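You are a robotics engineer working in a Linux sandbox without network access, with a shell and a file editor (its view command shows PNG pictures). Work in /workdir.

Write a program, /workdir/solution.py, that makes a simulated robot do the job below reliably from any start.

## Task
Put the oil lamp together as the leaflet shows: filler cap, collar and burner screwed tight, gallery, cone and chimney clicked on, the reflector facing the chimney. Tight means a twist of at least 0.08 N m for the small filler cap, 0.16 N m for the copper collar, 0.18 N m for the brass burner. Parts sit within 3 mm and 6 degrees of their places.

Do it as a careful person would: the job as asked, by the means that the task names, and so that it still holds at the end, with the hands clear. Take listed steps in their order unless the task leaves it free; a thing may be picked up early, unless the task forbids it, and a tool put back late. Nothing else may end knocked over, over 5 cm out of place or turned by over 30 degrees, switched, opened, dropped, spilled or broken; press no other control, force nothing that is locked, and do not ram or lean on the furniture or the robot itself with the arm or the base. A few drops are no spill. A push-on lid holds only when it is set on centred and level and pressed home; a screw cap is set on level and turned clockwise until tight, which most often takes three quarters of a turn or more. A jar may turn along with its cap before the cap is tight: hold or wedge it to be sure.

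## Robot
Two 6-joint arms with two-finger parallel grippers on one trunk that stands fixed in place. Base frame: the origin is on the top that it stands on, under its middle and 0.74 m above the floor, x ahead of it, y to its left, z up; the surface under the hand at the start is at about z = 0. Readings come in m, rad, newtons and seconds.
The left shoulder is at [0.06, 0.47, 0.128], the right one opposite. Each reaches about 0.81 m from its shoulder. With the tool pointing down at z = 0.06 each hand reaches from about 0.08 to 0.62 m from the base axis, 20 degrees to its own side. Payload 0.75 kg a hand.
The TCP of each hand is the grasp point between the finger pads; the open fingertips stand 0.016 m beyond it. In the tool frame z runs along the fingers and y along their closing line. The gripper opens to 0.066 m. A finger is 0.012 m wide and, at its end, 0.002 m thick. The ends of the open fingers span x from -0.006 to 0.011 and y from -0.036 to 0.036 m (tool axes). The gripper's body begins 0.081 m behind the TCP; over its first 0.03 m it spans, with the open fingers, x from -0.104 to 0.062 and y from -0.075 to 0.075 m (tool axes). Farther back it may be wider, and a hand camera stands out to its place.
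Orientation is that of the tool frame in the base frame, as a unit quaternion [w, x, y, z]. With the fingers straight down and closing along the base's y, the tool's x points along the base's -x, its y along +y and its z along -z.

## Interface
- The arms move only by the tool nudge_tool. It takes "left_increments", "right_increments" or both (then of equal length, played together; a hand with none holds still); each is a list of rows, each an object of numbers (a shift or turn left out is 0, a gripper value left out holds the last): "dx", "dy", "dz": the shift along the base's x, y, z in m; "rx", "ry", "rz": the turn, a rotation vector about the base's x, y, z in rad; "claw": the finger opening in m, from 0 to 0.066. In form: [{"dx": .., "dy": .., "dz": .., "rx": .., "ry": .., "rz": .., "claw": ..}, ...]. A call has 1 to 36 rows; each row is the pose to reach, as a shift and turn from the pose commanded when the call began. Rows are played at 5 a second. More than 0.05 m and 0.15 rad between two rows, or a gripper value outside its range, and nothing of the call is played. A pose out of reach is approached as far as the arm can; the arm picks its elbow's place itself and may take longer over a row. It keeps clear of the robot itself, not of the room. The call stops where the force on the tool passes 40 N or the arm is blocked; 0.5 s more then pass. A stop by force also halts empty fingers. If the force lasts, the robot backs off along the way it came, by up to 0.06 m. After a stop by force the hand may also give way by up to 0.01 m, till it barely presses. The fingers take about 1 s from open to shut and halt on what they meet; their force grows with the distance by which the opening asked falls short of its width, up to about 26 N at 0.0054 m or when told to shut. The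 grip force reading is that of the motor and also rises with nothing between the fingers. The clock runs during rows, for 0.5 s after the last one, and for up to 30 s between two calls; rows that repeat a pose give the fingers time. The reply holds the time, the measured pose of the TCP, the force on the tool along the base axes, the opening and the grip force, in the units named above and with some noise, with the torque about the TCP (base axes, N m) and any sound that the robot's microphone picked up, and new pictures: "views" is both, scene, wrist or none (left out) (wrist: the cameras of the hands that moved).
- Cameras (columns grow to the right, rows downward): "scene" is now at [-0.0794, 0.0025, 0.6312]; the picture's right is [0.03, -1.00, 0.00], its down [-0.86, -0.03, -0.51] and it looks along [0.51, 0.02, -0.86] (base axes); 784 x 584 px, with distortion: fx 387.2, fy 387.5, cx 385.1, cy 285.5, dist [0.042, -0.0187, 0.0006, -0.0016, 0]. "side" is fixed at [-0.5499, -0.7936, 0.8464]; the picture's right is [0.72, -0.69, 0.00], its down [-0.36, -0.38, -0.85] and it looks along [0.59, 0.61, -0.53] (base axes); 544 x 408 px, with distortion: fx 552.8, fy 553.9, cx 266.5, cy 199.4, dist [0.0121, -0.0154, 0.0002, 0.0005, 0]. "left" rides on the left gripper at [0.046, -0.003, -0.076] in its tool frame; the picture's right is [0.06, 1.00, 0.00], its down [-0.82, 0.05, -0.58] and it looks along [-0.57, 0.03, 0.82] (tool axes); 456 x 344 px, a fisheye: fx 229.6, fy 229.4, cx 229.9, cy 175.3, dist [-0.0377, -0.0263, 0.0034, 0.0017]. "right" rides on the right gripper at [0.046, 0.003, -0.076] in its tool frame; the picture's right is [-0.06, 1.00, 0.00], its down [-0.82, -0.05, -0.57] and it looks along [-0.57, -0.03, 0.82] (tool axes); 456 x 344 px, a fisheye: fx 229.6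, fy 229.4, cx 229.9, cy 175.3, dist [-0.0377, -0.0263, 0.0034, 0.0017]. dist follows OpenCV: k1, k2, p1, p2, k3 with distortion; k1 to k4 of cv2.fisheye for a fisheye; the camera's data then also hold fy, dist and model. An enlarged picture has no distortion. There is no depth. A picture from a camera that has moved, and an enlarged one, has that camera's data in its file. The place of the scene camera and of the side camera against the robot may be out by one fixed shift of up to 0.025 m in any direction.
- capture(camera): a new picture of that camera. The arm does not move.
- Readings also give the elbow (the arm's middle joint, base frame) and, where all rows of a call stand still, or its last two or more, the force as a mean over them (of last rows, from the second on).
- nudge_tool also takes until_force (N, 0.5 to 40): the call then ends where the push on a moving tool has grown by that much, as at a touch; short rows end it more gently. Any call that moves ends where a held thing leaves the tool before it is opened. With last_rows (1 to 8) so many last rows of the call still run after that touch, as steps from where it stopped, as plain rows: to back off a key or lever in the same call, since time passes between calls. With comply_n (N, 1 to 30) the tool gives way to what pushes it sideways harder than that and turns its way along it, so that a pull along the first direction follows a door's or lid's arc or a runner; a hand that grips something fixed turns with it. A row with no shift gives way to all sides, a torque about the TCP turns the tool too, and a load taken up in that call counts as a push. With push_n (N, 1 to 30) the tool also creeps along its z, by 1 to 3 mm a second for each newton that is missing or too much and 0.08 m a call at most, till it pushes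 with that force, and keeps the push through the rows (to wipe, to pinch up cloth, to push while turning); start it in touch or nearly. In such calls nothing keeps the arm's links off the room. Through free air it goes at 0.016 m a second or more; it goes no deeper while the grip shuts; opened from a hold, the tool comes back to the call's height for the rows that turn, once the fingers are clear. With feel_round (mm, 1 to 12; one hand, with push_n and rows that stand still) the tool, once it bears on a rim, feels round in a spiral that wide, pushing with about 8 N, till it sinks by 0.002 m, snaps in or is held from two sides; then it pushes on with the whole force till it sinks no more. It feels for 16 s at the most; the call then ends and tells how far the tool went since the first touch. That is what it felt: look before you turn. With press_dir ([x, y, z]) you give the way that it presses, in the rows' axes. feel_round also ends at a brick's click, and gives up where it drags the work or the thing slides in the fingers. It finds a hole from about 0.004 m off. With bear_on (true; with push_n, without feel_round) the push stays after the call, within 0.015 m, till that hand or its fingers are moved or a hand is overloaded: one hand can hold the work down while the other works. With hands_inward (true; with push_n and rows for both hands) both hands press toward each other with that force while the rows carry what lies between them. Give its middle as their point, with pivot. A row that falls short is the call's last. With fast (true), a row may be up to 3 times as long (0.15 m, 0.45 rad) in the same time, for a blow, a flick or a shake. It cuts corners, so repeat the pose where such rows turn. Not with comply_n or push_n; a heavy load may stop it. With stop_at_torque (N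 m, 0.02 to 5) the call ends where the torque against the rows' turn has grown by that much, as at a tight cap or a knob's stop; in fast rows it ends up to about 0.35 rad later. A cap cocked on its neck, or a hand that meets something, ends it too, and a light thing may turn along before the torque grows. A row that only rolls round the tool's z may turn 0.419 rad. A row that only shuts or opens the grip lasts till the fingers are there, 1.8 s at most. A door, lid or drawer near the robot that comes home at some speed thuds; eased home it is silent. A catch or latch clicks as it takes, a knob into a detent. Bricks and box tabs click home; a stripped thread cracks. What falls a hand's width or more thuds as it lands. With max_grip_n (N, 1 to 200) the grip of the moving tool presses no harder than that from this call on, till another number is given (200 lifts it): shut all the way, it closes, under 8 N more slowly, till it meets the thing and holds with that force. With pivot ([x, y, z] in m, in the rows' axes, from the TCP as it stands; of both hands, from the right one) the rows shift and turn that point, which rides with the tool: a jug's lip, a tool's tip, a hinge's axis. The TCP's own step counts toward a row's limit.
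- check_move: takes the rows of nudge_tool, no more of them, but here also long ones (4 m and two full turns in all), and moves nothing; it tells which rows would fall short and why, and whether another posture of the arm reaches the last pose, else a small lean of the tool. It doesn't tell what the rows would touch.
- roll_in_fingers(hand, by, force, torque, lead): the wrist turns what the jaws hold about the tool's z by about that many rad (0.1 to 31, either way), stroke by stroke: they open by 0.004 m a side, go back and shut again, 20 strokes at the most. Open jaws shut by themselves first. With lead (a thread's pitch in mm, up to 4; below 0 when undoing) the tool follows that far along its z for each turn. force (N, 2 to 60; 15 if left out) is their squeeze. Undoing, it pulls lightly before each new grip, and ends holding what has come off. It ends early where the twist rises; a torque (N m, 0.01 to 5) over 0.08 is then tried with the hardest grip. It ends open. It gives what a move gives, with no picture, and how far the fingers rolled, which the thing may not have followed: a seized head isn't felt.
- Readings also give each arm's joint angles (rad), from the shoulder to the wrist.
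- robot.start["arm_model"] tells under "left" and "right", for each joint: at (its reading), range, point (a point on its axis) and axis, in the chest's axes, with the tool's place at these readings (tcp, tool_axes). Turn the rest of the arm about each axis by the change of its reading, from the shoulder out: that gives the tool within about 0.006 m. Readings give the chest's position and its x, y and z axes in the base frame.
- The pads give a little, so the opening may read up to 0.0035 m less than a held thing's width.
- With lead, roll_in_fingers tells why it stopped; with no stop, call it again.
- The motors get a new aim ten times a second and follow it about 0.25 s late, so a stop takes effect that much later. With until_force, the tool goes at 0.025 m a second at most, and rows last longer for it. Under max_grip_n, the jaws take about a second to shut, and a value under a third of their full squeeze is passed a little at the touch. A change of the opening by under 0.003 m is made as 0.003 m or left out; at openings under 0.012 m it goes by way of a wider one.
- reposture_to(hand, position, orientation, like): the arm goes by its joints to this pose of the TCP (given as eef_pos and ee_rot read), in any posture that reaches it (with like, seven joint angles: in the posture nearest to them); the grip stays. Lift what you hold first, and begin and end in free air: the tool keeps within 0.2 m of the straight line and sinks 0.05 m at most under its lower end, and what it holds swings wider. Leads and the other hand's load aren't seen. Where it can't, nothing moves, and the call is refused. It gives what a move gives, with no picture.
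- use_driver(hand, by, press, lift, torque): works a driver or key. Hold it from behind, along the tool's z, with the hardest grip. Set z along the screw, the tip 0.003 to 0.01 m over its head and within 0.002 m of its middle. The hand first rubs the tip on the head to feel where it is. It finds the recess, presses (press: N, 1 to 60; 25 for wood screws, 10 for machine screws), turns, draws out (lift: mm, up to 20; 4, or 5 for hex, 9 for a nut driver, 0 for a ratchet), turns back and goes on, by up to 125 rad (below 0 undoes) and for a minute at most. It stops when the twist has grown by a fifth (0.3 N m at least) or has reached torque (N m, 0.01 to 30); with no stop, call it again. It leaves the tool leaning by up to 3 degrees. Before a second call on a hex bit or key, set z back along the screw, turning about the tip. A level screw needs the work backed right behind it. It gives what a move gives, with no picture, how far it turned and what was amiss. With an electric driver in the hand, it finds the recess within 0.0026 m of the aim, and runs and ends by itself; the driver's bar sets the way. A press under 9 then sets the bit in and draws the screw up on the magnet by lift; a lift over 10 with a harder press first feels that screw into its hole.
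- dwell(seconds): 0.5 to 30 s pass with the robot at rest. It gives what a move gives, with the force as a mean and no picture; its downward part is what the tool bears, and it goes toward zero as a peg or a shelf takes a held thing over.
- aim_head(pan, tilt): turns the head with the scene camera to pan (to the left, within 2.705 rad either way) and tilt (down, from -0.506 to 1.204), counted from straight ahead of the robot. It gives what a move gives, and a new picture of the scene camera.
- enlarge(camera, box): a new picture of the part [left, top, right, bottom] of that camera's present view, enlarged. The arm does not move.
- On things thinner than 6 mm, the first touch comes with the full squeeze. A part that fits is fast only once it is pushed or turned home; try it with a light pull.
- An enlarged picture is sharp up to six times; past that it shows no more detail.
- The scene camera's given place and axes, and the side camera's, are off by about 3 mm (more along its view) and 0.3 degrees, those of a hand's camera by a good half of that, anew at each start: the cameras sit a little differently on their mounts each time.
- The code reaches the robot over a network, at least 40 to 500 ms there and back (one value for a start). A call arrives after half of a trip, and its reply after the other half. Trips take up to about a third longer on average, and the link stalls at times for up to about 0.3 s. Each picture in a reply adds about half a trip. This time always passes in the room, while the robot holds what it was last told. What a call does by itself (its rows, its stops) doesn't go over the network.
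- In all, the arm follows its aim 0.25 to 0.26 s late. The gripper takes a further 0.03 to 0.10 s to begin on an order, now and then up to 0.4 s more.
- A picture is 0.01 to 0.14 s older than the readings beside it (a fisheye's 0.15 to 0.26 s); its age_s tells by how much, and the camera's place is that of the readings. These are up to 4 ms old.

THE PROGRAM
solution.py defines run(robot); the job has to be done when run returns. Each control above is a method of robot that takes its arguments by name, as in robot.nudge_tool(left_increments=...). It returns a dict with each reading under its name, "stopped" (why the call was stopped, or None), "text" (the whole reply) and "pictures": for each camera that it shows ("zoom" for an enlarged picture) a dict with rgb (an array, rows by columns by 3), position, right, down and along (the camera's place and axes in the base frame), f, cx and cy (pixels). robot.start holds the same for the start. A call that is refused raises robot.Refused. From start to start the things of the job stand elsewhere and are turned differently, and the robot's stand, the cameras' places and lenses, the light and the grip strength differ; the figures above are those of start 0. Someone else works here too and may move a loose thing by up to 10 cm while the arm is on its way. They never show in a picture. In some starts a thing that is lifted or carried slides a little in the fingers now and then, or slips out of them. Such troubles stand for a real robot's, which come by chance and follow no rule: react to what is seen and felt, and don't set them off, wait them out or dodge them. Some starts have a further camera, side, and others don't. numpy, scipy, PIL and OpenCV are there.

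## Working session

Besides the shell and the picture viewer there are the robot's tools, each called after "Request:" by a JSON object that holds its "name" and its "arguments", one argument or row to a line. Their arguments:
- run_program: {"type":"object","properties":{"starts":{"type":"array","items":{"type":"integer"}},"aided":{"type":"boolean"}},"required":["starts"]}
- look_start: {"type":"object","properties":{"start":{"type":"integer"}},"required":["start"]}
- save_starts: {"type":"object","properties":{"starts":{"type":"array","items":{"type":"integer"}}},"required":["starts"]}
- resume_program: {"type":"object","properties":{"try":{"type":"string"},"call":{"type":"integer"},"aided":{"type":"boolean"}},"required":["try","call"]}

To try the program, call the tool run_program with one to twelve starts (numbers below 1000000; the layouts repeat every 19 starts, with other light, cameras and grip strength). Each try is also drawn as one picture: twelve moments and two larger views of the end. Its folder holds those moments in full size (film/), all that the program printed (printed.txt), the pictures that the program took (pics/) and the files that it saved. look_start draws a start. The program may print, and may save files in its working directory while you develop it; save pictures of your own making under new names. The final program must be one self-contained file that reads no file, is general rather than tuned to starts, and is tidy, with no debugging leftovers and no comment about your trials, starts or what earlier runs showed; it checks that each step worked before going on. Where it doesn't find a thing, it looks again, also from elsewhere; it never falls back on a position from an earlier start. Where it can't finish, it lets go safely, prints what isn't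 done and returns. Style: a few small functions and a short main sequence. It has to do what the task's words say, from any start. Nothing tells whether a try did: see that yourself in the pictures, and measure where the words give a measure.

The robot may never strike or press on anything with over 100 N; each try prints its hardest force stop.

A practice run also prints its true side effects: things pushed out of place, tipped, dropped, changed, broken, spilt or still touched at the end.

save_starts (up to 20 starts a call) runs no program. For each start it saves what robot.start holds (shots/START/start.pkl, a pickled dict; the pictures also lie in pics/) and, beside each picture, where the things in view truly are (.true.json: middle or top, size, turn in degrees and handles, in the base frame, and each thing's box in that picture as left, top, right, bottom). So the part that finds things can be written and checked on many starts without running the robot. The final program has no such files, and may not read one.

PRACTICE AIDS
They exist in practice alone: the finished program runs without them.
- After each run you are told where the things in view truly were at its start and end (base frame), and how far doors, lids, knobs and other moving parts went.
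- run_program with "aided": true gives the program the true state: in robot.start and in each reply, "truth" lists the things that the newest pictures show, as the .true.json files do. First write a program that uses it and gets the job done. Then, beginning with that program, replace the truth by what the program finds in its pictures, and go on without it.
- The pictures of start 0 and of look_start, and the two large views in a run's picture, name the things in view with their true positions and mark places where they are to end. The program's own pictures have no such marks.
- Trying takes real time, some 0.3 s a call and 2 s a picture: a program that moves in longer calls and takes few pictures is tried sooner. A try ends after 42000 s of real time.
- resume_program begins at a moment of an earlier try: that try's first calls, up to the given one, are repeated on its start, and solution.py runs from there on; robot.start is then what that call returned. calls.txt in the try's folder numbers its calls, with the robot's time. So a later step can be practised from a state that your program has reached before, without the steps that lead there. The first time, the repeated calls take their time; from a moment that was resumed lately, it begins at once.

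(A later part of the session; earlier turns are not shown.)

```bash
cd /workdir && ls && wc -l src/*.py exp/*.py && cat src/10_geom.py src/20_arm.py
```

```text
__pycache__
c1.py
c2.pkl
c2.py
c3.py
c4.py
c5.py
c6.py
c7.py
c8.py
c9.py
cal.py
d1.pkl
d1.py
d2.py
d3.py
dev.py
dv.py
exp
mk.sh
mont.py
pics
runs
sh.pkl
shots
solution.py
src
start0
t1.py
t2.py
t3.py
truth0.pkl
v
  129 src/10_geom.py
  126 src/20_arm.py
  119 src/30_shapes.py
   56 src/35_models.py
  144 src/40_vision.py
  117 src/50_room.py
  154 src/60_survey.py
  105 src/65_calib.py
   71 exp/base.py
   19 exp/e1.py
   12 exp/e10.py
   26 exp/e2.py
   10 exp/e3.py
   18 exp/e4.py
   30 exp/e5.py
   22 exp/e6.py
   17 exp/e7.py
   12 exp/e8.py
   18 exp/e9.py
   33 exp/kin.py
   69 exp/log.py
    3 exp/note.py
 1310 total
from functools import cached_property
from itertools import product

import cv2
import numpy as np
from scipy.optimize import least_squares
from scipy.sparse.csgraph import dijkstra
from scipy.spatial.distance import cdist
from scipy.spatial.transform import Rotation

MM = 0.001
DEG = np.pi / 180
UP = np.array([0.0, 0.0, 1.0])


class Trouble(Exception):
    """A step did not come out as it should."""


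# ---------------------------------------------------------------- poses

def pose(position=(0, 0, 0), rotation=np.eye(3)):
    out = np.eye(4)
    out[:3, :3], out[:3, 3] = rotation, position
    return out


def shift(x=0.0, y=0.0, z=0.0):
    return pose((x, y, z))


def turn(x=0.0, y=0.0, z=0.0):
    return pose(rotation=cv2.Rodrigues(np.array([x, y, z], float))[0])


def inv(frame):
    return pose(-frame[:3, :3].T @ frame[:3, 3], frame[:3, :3].T)


def apply(frame, points):
    return np.asarray(points) @ frame[:3, :3].T + frame[:3, 3]


def change(new, old):
    """The shift and rotation vector, along the base axes, from one pose to another."""
    return np.r_[new[:3, 3] - old[:3, 3], Rotation.from_matrix(new[:3, :3] @ old[:3, :3].T).as_rotvec()]


def changed(frame, step):
    return pose(frame[:3, 3] + step[:3], turn(*step[3:])[:3, :3] @ frame[:3, :3])


def size(vector):
    return float(np.linalg.norm(vector))


def wrap(angle):
    return (angle + np.pi) % (2 * np.pi) - np.pi


def heading(frame):
    return np.arctan2(frame[1, 0], frame[0, 0])


def lean(frame):
    return np.arccos(np.clip(frame[2, 2], -1, 1))


def standing(x, y, yaw=0.0, z=0.0):
    return shift(x, y, z) @ turn(z=yaw)


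# ---------------------------------------------------------------- kinematics

UPPER_ARM, FOREARM, HAND_LENGTH, ELBOW_SET = 0.306, 0.3, 0.1998, 0.1959
JOINT_LOW = np.array([-3.054, -1.815, 0.035, -3.054, -1.832, -3.054])
JOINT_HIGH = np.array([3.054, 1.221, 3.106, 3.054, 2.199, 3.054])


def shoulder(side):
    """side is 1 for the left arm and -1 for the right one."""
    return np.array([0.06, 0.47 * side, 0.128])


def links(side, q):
    """The frames of the upper arm, the forearm and the tool."""
    upper = pose(shoulder(side)) @ turn(z=-side * q[0]) @ turn(y=q[1] + ELBOW_SET)
    fore = upper @ shift(z=UPPER_ARM) @ turn(y=q[2] - ELBOW_SET)
    wrist = fore @ shift(z=FOREARM) @ turn(z=-side * q[3]) @ turn(y=q[4])
    return upper, fore, wrist @ turn(z=-side * q[5]) @ shift(z=HAND_LENGTH)


def forward(side, q):
    return links(side, q)[2]


def jacobian(side, q):
    here = forward(side, q)
    return np.stack([change(forward(side, q + d), here) for d in np.eye(6) * 1e-4], 1) / 1e-4


def inverse(side, tool, margin=0.1):
    """The joint angles of a tool pose, elbow up, or None where a joint would be too near its end."""
    to_wrist = tool[:3, 3] - HAND_LENGTH * tool[:3, 2] - shoulder(side)
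    span = size(to_wrist)
    if not 0.1 < span < UPPER_ARM + FOREARM - 0.1 * margin:
        return None
    azimuth = np.arctan2(to_wrist[1], to_wrist[0])
    pitch = np.arccos(to_wrist[2] / span)
    upper = pitch - np.arccos((UPPER_ARM ** 2 + span ** 2 - FOREARM ** 2) / (2 * UPPER_ARM * span))
    fore = pitch + np.arccos((FOREARM ** 2 + span ** 2 - UPPER_ARM ** 2) / (2 * FOREARM * span))
    m = (turn(z=azimuth) @ turn(y=fore)).T @ tool
    q = np.array([-side * azimuth, upper - ELBOW_SET, fore - upper + ELBOW_SET, -side * np.arctan2(m[1, 2], m[0, 2]),
                  lean(m), -side * np.arctan2(m[2, 1], -m[2, 0])])
    inside = (q > JOINT_LOW + margin).all() and (q < JOINT_HIGH - margin).all()
    return q if inside and q[4] > 3 * margin else None


def gravity_load(side, q):
    """The torque of the arm's own weight on each joint, roughly."""
    upper, fore, tool = links(side, q)
    wrist = apply(tool, [0, 0, -HAND_LENGTH])
    weights = [(apply(upper, [0, 0, 0.15]), 8.0), (apply(fore, [0, 0, 0.15]), 9.0), (apply(tool, [0, 0, -0.11]), 8.5)]
    bend = np.cross(fore[:3, 2], tool[:3, 2])
    joints = [(upper[:3, 3], upper[:3, 1], 0), (fore[:3, 3], upper[:3, 1], 1),
              (wrist, -side * fore[:3, 2], 2), (wrist, bend / (size(bend) + 1e-9), 2)]
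    load = [sum(np.cross(at - origin, -weight * UP) @ axis for at, weight in weights[first:])
            for origin, axis, first in joints]
    return np.r_[0.0, load, 0.0]


# ---------------------------------------------------------------- the arms

OPEN = 0.066
SAG = np.array([0, 3.6, 2.3, 12, 5, 0]) * 1e-3           # rad of droop for each N m of load
DEAD_BAND = np.array([2.5, 11, 4.5, 2, 2.5, 3]) * 1e-3         # rad that a joint trails its command by friction
JOINT_STEP = np.array([0.7, 1.0, 1.0, 1.5, 1.5, 3]) * 1e-3   # joint errors not worth correcting


class Arm:
    """One arm. Its poses are true ones: the readings with the calibrated joint offsets added."""

    def __init__(self, robot, name):
        self.robot, self.name, self.side = robot, name, 1 if name == "left" else -1
        self.offsets = np.zeros(6)
        self.take(robot.start)
        self.lose_command()
        self.command = self.read - self.droop(self.read)
        self.lens = robot.start["pictures"][name]
        self.mount = inv(self.tool) @ camera_frame(self.lens)
        self.load = None                 # the name of the held thing and its frame in the tool's

    def take(self, reply):
        self.reply = reply
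        angles = np.array(reply[self.name + "_joint angles"])[[0, 1, 3, 4, 5, 6]]
        miss = np.r_[reply[self.name + "_eef_pos"] - forward(self.side, angles)[:3, 3], 0, 0, 0]
        rows = jacobian(self.side, angles)[:3]
        self.read = angles + rows.T @ np.linalg.solve(rows @ rows.T + 0.01 * np.eye(3), miss[:3])
        self.opening = reply[self.name + "_opening"]
        self.force = np.array(reply.get(self.name + "_mean force", reply[self.name + "_force"]))

    @property
    def q(self):
        return self.read + self.offsets

    @property
    def tool(self):
        return forward(self.side, self.q)

    def droop(self, q):
        return SAG * gravity_load(self.side, q)

    def lose_command(self):
        """Start afresh on what the motors were last told, and on how the joints trail it."""
        self.command = self.read.copy()
        self.bias = np.zeros(6)
        self.band = DEAD_BAND.copy()
        self.doubt = np.array([np.diag([6e-3, 0.3 * b]) ** 2 for b in DEAD_BAND])

    def play(self, commands, claw=None, **options):
        """Send joint commands as rows. Returns whether all of them were played."""
        commands, done = list(commands), True
        while commands and done:
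            batch, commands = commands[:36], commands[36:]
            start = forward(self.side, self.command)
            rows = [dict(zip(("dx", "dy", "dz", "rx", "ry", "rz"), change(forward(self.side, q), start).tolist()))
                    for q in batch]
            if claw is not None:
                rows = [dict(row, claw=float(claw)) for row in rows]
            self.take(self.robot.nudge_tool(**{self.name + "_increments": rows}, **options))
            self.command = batch[-1]
            done = self.reply["stopped"] is None and not any("out of reach" in key for key in self.reply)
        if not done:
            self.lose_command()
        return done

    def ramp(self, start, end, step):
        """Joint commands from start to end, with the tool going step metres a row at most."""
        count = 1
        while True:
            path = [start + (end - start) * k / count for k in range(count + 1)]
            tools = [forward(self.side, q) for q in path]
            moves = np.array([change(b, a) for a, b in zip(tools, tools[1:])])
            need = max(np.linalg.norm(moves[:, :3], axis=1).max() / step, np.linalg.norm(moves[:, 3:], axis=1).max() / 0.14)
            if need <= 1:
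                return path[1:]
            count = max(count + 1, int(count * need))

    def creep(self, q, step=0.01, **options):
        """A short, exact move: each joint is led by as much as it has been seen to trail."""
        goal = q - self.offsets
        way = np.sign(goal - self.read) * (abs(goal - self.read) > JOINT_STEP)
        aim = goal - self.droop(goal) + self.bias
        end = np.where(way != 0, aim + way * self.band, self.command)
        first = np.where(way != 0, end - (goal - self.read), self.command)
        path = self.ramp(first, end, step)
        if not self.play(path + [end], **options):
            return False
        for j in np.flatnonzero(way):
            h = np.array([1.0, way[j]])
            self.doubt[j] += np.diag([1.0e-3 + 0.02 * abs(end[j] - first[j]), 0.3e-3]) ** 2
            gain = self.doubt[j] @ h / (h @ self.doubt[j] @ h + 1.5e-3 ** 2)
            self.bias[j], self.band[j] = np.array([self.bias[j], self.band[j]]) + gain * (goal[j] - self.read[j])
            self.doubt[j] -= np.outer(gain, h @ self.doubt[j])
        self.band = np.clip(self.band, 0.3 * DEAD_BAND, 2.5 * DEAD_BAND)
        return True

    def joints_for(self, tool):
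        q = inverse(self.side, tool, margin=0.02)
        if q is None:
            raise Trouble(f"the {self.name} arm does not reach a pose")
        return q

    def settle(self, tool, within=0.6 * MM, lever=0.02, tries=5):
        """Creep to a pose until the point lever metres beyond the TCP is within reach of its place."""
        q = self.joints_for(tool)
        for _ in range(tries):
            miss = change(self.tool @ shift(z=lever), tool @ shift(z=lever))
            if size(miss[:2]) < within and abs(miss[2]) < 2 * within and size(miss[3:]) < 0.6 * DEG:
                break
            if not self.creep(q):
                raise Trouble(f"the {self.name} hand was stopped: {self.reply['stopped']}")

    def travel(self, waypoints, step=0.04, **options):
        """Go through free air by way of these joint angles."""
        path, start = [], self.command
        for q in waypoints:
            end = q - self.offsets - self.droop(q) + self.bias
            path, start = path + self.ramp(start, end, step), end
        if not self.play(path + [start], **options):
            raise Trouble(f"the {self.name} hand was stopped: {self.reply['stopped']}")
        self.doubt += np.array([np.diag([0.3 * b, 0.1 * b]) ** 2 for b in DEAD_BAND])

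    def grip(self, width, newtons=200, rows=2):
        self.play([self.command] * rows, claw=width, max_grip_n=newtons)
```

```bash
cd /workdir && cat src/30_shapes.py src/35_models.py src/40_vision.py
```

```text
# ---------------------------------------------------------------- shapes (sizes in mm)

class Lathe:
    """A body of revolution. Its outline runs up the outside; sharp lists the corners that show as lines."""
    CELL, BORDER = 0.25 * MM, 0.03

    def __init__(self, outline, sharp=(), at=np.eye(4), glass=False):
        self.outline, self.sharp, self.frame, self.glass = np.array(outline, float) * MM, sharp, at, glass
        self.low = np.array([0, self.outline[:, 1].min() - self.BORDER])
        self.high = self.outline.max(0) + self.BORDER

    @cached_property
    def field(self):
        solid = np.zeros(((self.high - self.low) / self.CELL + 2).astype(int)[::-1], np.uint8)
        cv2.fillPoly(solid, [np.round((self.outline - self.low) / self.CELL).astype(np.int32)], 1)
        return (cv2.distanceTransform(1 - solid, cv2.DIST_L2, 5) - cv2.distanceTransform(solid, cv2.DIST_L2, 5)
                + solid) * self.CELL

    def distance(self, points):
        r, z = np.hypot(points[..., 0], points[..., 1]), points[..., 2]
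        near_r, near_z = np.minimum(r, self.high[0]), np.clip(z, self.low[1], self.high[1])
        cell = self.field[((near_z - self.low[1]) / self.CELL + 0.5).astype(int), (near_r / self.CELL + 0.5).astype(int)]
        return cell + np.hypot(r - near_r, z - near_z)

    def edges(self, eye):
        """Points on the lines and outlines that face the eye, their tangents, and which of them show."""
        steps = np.diff(self.outline, axis=0)
        lengths = np.linalg.norm(steps, axis=1)
        normals = np.stack([steps[:, 1], -steps[:, 0]], 1) / lengths[:, None]
        found = []
        for i, (r, z) in enumerate(self.outline[1:-1], 1):
            angles = np.linspace(0, 2 * np.pi, 120 if r > 0.045 else 64 if r > 0.0145 else 40, endpoint=False)
            c, s = np.cos(angles), np.sin(angles)
            a, b = (n[0] * (eye[0] * c + eye[1] * s - r) + n[1] * (eye[2] - z) > 0 for n in normals[i - 1:i + 1])
            shows = (a | b | self.glass) if i in self.sharp else a != b
            found.append((np.stack([r * c, r * s, z + 0 * c], 1), np.stack([-s, c, 0 * c], 1), shows))
        for start, step, length, normal in zip(self.outline, steps, lengths, normals):
            if step[1] > 1.5 * MM:
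                count = 2 if length < 0.0055 else 5 if length < 0.0165 else 10
                r, z = (start + np.linspace(0, 1, 2 * count + 1)[1::2, None] * step).T
                cosine = (start[0] - normal[1] * (eye[2] - start[1]) / normal[0]) / (np.hypot(*eye[:2]) + 1e-9)
                for way in (1, -1):
                    angle = np.arctan2(eye[1], eye[0]) + way * np.arccos(np.clip(cosine, -1, 1))
                    c, s = np.cos(angle), np.sin(angle)
                    tangent = np.tile([step[0] * c, step[0] * s, step[1]] / length, (count, 1))
                    found.append((np.stack([r * c, r * s, z], 1), tangent, np.full(count, abs(cosine) < 1)))
        return [np.concatenate(column) for column in zip(*found)]

    def skin(self):
        angles = np.linspace(0, 2 * np.pi, 12, endpoint=False)
        return np.array([(r * np.cos(a), r * np.sin(a), z) for r, z in self.outline if r > 0 for a in angles])


class Box:
    """A block. One of no height is only a drawn rectangle."""
    glass = False

    def __init__(self, xs, ys, zs, at=np.eye(4)):
        low, high = np.array([xs, ys, zs], float).T * MM
        self.frame, self.half = at @ pose((low + high) / 2), (high - low) / 2

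    def distance(self, points):
        outside = np.abs(points) - self.half
        return np.linalg.norm(np.maximum(outside, 0), axis=-1) + np.minimum(outside.max(-1), 0)

    def edges(self, eye):
        points, tangents = [], []
        for axis in np.flatnonzero(self.half):
            count = 3 if self.half[axis] < 0.0035 else 6 if self.half[axis] < 0.025 else 20
            for corner in product((-1.0, 1.0), repeat=2):
                signs = np.insert(np.tile(corner, (count, 1)), axis, np.linspace(-1, 1, 2 * count + 1)[1::2], 1)
                if self.half[2] > 0 or signs[0, 2] > 0:
                    points.append(signs * self.half)
                    tangents.append(np.tile(np.eye(3)[axis], (count, 1)))
        points = np.concatenate(points)
        return points, np.concatenate(tangents), np.ones(len(points), bool)

    def skin(self):
        return np.array(list(product(*(np.linspace(-h, h, 2 + int(h / 0.008)) for h in self.half))))


class Model:
    """Shapes that move as one, each with its frame."""

    def __init__(self, *shapes):
        self.pieces = [(shape.frame, shape) for shape in shapes]

    def joined(self, other, frame):
        both = Model()
        both.pieces = self.pieces + [(frame @ inner, shape) for inner, shape in other.pieces]
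        return both

    @cached_property
    def skin(self):
        return np.concatenate([apply(frame, shape.skin()) for frame, shape in self.pieces])

    @cached_property
    def ball(self):
        middle = (self.skin.min(0) + self.skin.max(0)) / 2
        return middle, np.linalg.norm(self.skin - middle, axis=1).max()

    def distance(self, points, within=0.04, opaque=False):
        """How far points in the model's frame lie from it; farther off than within, it may tell too little."""
        middle, radius = self.ball
        result = np.linalg.norm(points - middle, axis=-1) - radius
        near = result < within
        if near.any():
            result[near] = np.min([shape.distance(apply(inv(frame), points[near])) + (opaque and shape.glass)
                                   for frame, shape in self.pieces], 0)
        return result

    def edges(self, eye):
        found = []
        for frame, shape in self.pieces:
            points, tangents, shows = shape.edges(apply(inv(frame), eye))
            found.append((apply(frame, points), tangents @ frame[:3, :3].T, shows))
        return [np.concatenate(column) for column in zip(*found)]


# ---------------------------------------------------------------- the things

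FILLER = shift(-0.0504, -0.0141)
MODELS = {
    "fount": Model(
        Lathe([(0, 0), (69, 0), (69, 2.8), (66.6, 2.8), (66.6, 38.3), (62.5, 46.9), (15, 53), (15, 66), (11, 66),
               (11, 10), (0, 10)], {2, 5, 7, 8}),
        Lathe([(0, 48), (8, 48), (8, 64), (5.9, 64), (5.9, 49), (0, 49)], {2, 3}, FILLER),
        Box((-12.9, 12.9), (62, 78.3), (4, 45.6)), Box((-8.8, 8.8), (70, 75.3), (45.6, 45.6))),
    "cap": Model(Lathe([(0, 0), (11.8, 0), (12.5, 1.2), (12.5, 19), (11.1, 20.4), (0, 20.4)], {4})),
    "collar": Model(Lathe([(0, 0), (19, 0), (20, 1.4), (20, 12.3), (19.1, 13.3), (13, 13.3), (13, 25.2), (12.2, 26),
                           (8.5, 26), (8.5, 1), (0, 1)], {4, 5, 7, 8})),
    "wick": Model(Lathe([(0, 0), (5, 0), (5, 52), (6.6, 52), (7.9, 54), (7.9, 67), (11, 67), (11, 69), (6.5, 69),
                         (6.5, 94), (5, 95.5), (5, 101), (0, 101)], {3, 7, 8, 11})),
    "burner": Model(Lathe([(0, 0), (18, 0), (21.8, 4.7), (21.8, 22), (21.2, 23), (10.9, 23), (10.9, 32), (10, 33),
                           (7.15, 33), (7.15, 1), (0, 1)], {4, 5, 7, 8})),
    "gallery": Model(Lathe([(11.5, 0.1), (11.6, 0), (29.6, 0), (29.6, 8.7), (26.9, 8.7), (26.9, 2.5), (11.5, 2.5),
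                            (11.5, 0)], {3, 4, 6})),
    "cone": Model(Lathe([(0, 0), (16, 0), (16, 19.5), (14.4, 25), (10.3, 29), (7, 31), (6.4, 31), (6.4, 1), (0, 1)],
                        {6})),
    "chimney": Model(Lathe([(0, 0), (24.6, 0), (25, 8), (25.5, 16), (28.2, 24), (31.1, 32), (34.3, 40), (36, 48),
                            (36.9, 56), (35.8, 66), (33.1, 78), (28.3, 92), (23.5, 108), (20.1, 128), (19.8, 150),
                            (0, 150)], {1, 14}, glass=True)),
    "reflector": Model(
        Box((-7.9, 7.9), (-1.8, 1.8), (0, 110)),
        Lathe([(0, 1.1), (18, 2.2), (35, 5.2), (49.9, 9.5), (49.9, 10.3), (0, 3)], {3, 4},
              shift(z=0.1345) @ turn(x=np.pi / 2))),
    "holder": Model(Box((-77.5, 77.5), (-36, 36), (0, 5)), Box((-60.3, -32), (-14, 14), (5, 45)),
                    Box((10.6, 45.2), (-13.4, 13.4), (5, 31))),
    "leaflet": Model(Box((-212, 212), (0, 304), (-3, 0), turn(x=60 * DEG)), Box((-212, 212), (0, 190), (0, 3)),
                     Box((-212, 212), (120, 190), (0, 200))),
}
IN_HOLDER = {"wick": shift(-0.0462, 0, 0.005), "reflector": shift(0.0279, 0, 0.005)}

MAST = Model(Lathe([(0, 0), (45, 0), (45, 50), (36, 50), (36, 120), (0, 120)]),
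             Lathe([(0, 0), (30, 0), (30, 500), (0, 500)], at=shift(z=0.1) @ turn(y=-17.5 * DEG)))
PLINTH = Model(Lathe([(0, 0), (110, 0), (110, 20), (80, 80), (60, 80), (60, 160), (0, 160)]),
               Box((-220, 0), (-55, 55), (0, 75)))
UPPER_LINK = Model(Box((-65, 30), (-45, 45), (-20, 330)))
FORE_LINK = Model(Box((-32, 32), (-40, 40), (-30, 325)))
PALM = Model(Box((-30, 30), (-76, 76), (-95, -70)), Box((36, 60), (-12, 12), (-88, -64)),
             Box((-110, -30), (-32, 32), (-135, -88)), Box((-32, 25), (-36, 36), (-200, -95)))
WHOLE_HAND = PALM.joined(Model(Box((-31, 31), (-64, 64), (-70, 16))), np.eye(4))
TIP = 0.016


def finger(opening, way):
    """Points on one finger, in the tool's frame."""
    points = []
    for z in (16, 9, 0, -10, -21, -33, -45, -58, -70):
        back = min((16 - z) / 61, 1)
        points += [(x * (6 + 25 * back), way * (opening / MM / 2 + y * (2 + 28 * back)), z)
                   for x in (-1, -0.5, 0, 0.5, 1) for y in (0, 1)]
    return np.array(points) * MM


# ---------------------------------------------------------------- fitting shapes to pictures

def camera_frame(data):
    return pose(data["position"], np.stack([data["right"], data["down"], data["along"]], 1))


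def project(data, frame, points):
    x, y, z = np.moveaxis(apply(inv(frame), points), -1, 0)
    k = data.get("dist")
    if data.get("model") == "fisheye":
        r = np.hypot(x, y) + 1e-12
        t = np.minimum(np.arctan2(r, z), 1.3)
        scale = t * (1 + k[0] * t ** 2 + k[1] * t ** 4 + k[2] * t ** 6 + k[3] * t ** 8) / r
    else:
        z = np.maximum(z, 0.005)
        r2 = np.minimum((x * x + y * y) / z ** 2, 2.0)
        scale = (1 if k is None else 1 + k[0] * r2 + k[1] * r2 ** 2) / z
    return np.stack([data["cx"] + data["f"] * x * scale, data["cy"] + data.get("fy", data["f"]) * y * scale], -1)


class Picture:
    """A picture, the true frame of its camera, and convex bodies in front of everything else."""

    def __init__(self, data, frame, in_front=()):
        self.data, self.frame = data, frame
        self.image = cv2.GaussianBlur(data["rgb"].astype(np.float32), (0, 0), 0.8)
        self.free = np.zeros(self.image.shape[:2], np.uint8)
        self.free[4:-4, 4:-4] = cv2.erode((self.image.max(2) > 3).astype(np.uint8), np.ones((7, 7)))[4:-4, 4:-4]
        for corners in in_front:
            outline = cv2.convexHull(np.clip(self.project(corners), -3e3, 3e3).astype(np.int32))
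            cv2.fillConvexPoly(self.free, outline, 0)
            cv2.polylines(self.free, [outline], True, 0, 5)

    @property
    def eye(self):
        return self.frame[:3, 3]

    def project(self, points):
        return project(self.data, self.frame, points)

    def shows(self, pixels):
        x, y = np.clip(np.round(pixels).astype(int), 0, np.array(self.free.shape[::-1]) - 1).T
        return self.free[y, x] > 0

    def pixel_size(self, point):
        return 1e-4 / size(self.project(point + 1e-4 * self.frame[:3, 0]) - self.project(point))

    def lines(self, model, frame, others=()):
        """The model's edge points in view, in its own frame, with their tangents."""
        eye = apply(inv(frame), self.eye)
        points, tangents, shows = model.edges(eye)
        shows &= self.shows(self.project(apply(frame, points)))
        points, tangents = points[shows], tangents[shows]
        way = (eye - points) / np.linalg.norm(eye - points, axis=1)[:, None]
        rays = points[:, None] + way[:, None] * np.geomspace(0.7 * MM, 0.07, 36)[:, None]
        clear = model.distance(rays, opaque=True).min(1, initial=1) > -0.2 * MM
        rays = points[:, None] + way[:, None] * np.arange(0.002, min(size(eye), 0.25), 0.003)[:, None]
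        for other, place in others:
            clear &= other.distance(apply(inv(place) @ frame, rays), opaque=True).min(1, initial=1) > 1 * MM
        return points[clear], tangents[clear]

    def pixels_and_normals(self, points, tangents):
        pixels = self.project(points)
        along = self.project(points + 1e-4 * tangents) - pixels
        return pixels, along[:, ::-1] * [-1, 1] / (np.linalg.norm(along, axis=1)[:, None] + 1e-12)

    def nearest_edges(self, pixels, normals, reach):
        """How far along each normal the best edge lies, and its contrast."""
        steps = np.arange(-reach - 2, reach + 3)
        beside = np.array([-1.5, 0, 1.5])[:, None, None] * (normals[:, ::-1] * [-1, 1])[:, None, None]
        spots = (pixels[:, None, None] + steps[:, None] * normals[:, None, None] + beside).astype(np.float32)
        colours = cv2.remap(self.image, spots.reshape(-1, len(steps), 2), None, cv2.INTER_LINEAR,
                            borderMode=cv2.BORDER_REPLICATE).reshape(len(pixels), 3, -1, 3).mean(1)
        slope = np.linalg.norm(colours[:, 2:] - colours[:, :-2], axis=2)
        before, here, after = slope[:, :-2], slope[:, 1:-1], slope[:, 2:]
        contrast = np.where((here >= before) & (here > after), here / (colours[:, 2:-2].mean(2) + 30), 0)
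        best = np.arange(len(pixels)), (np.sqrt(contrast) * np.exp(-1.4 * (steps[2:-2] / reach) ** 2)).argmax(1)
        peak = 0.5 * (before - after)[best] / np.minimum((before - 2 * here + after)[best], -1e-6)
        return steps[2:-2][best[1]] + np.clip(peak, -0.5, 0.5), contrast[best]

    @cached_property
    def edge_maps(self):
        """Edge strength for each of twelve directions of the normal."""
        smooth = cv2.GaussianBlur(self.image, (0, 0), 1.0)
        scale = 8 * 0.04 * (smooth.mean(2, keepdims=True) + 30)
        gx, gy = cv2.Sobel(smooth, -1, 1, 0) / scale, cv2.Sobel(smooth, -1, 0, 1) / scale
        xx, xy, yy = (gx * gx).sum(2), (gx * gy).sum(2), (gy * gy).sum(2)
        slopes = [np.sqrt(np.abs(xx * np.cos(a) ** 2 + xy * np.sin(2 * a) + yy * np.sin(a) ** 2))
                  for a in np.arange(12) * np.pi / 12]
        strengths = [np.tanh(np.maximum(slopes[k] - 0.7 * slopes[k - 6], 0)) * self.free for k in range(12)]
        return [cv2.GaussianBlur(strength.astype(np.float32), (0, 0), 1.5) for strength in strengths]

    def slide(self, model, frame, radius, others=(), level=True):
        """Slide the model over the picture, by up to radius metres. Returns its best frame and the score."""
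        points, tangents = self.lines(model, frame, others)
        if len(points) < 15:
            return frame, 0.0
        middle = apply(frame, points.mean(0))
        reach = int(min(radius / self.pixel_size(middle), 150)) + 1
        pixels, normals = self.pixels_and_normals(apply(frame, points), tangents @ frame[:3, :3].T)
        maps = [np.pad(edge_map, reach) for edge_map in self.edge_maps]
        bins = np.round(np.arctan2(normals[:, 1], normals[:, 0]) / np.pi * 12).astype(int) % 12
        score = sum(maps[k][y:y + 2 * reach + 1, x:x + 2 * reach + 1]
                    for k, (x, y) in zip(bins, np.round(pixels).astype(int))) / len(points)
        offset = np.array(np.unravel_index(score.argmax(), score.shape))[::-1] - reach
        ways = np.eye(3)[:2] if level else self.frame[:3, :2].T
        slopes = (self.project(middle + 1e-4 * ways) - self.project(middle)).T / 1e-4
        return pose(np.linalg.solve(slopes, offset) @ ways) @ frame, float(score.max())


class Fit:
    """Pull a model onto the edges of some pictures.

    doubt holds how far (m) and how much (rad) it may be from the guess, along and about the base axes.
    """

    def __init__(self, model, pictures, guess, doubt, others=(), start=None, reaches=(8, 6, 4, 3, 3)):
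        self.frame = guess if start is None else start
        prior = np.diag(1 / np.asarray(doubt) ** 2)
        for reach in reaches:
            self.information, pull, matches = np.zeros((6, 6)), np.zeros(6), [np.zeros(0, bool)]
            for picture in pictures:
                points, tangents = picture.lines(model, self.frame, others)
                if len(points):
                    slopes, offsets, contrast = self.measure(picture, points, tangents, reach)
                    spread = max(0.5, reach / 4)
                    weights = np.clip((contrast - 0.03) / 0.1, 0, 1) / (spread ** 2 + offsets ** 2) / 3
                    self.information += slopes.T @ (slopes * weights[:, None])
                    pull += slopes.T @ (weights * offsets)
                    matches.append((np.abs(offsets) < 1.2) & (contrast > 0.04))
            pull -= prior @ change(self.frame, guess)
            self.frame = changed(self.frame, np.linalg.solve(self.information + prior, pull))
        matches = np.concatenate(matches)
        self.match = matches.sum() / max(len(matches), 40)

    def measure(self, picture, points, tangents, reach):
        points = apply(self.frame, points)
        pixels, normals = picture.pixels_and_normals(points, tangents @ self.frame[:3, :3].T)
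        moves = np.stack([((picture.project(points + 1e-4 * axis) - pixels) * normals).sum(1) / 1e-4
                          for axis in np.eye(3)], 1)
        slopes = np.hstack([moves, np.cross(points - self.frame[:3, 3], moves)])
        return slopes, *picture.nearest_edges(pixels, normals, reach)
```

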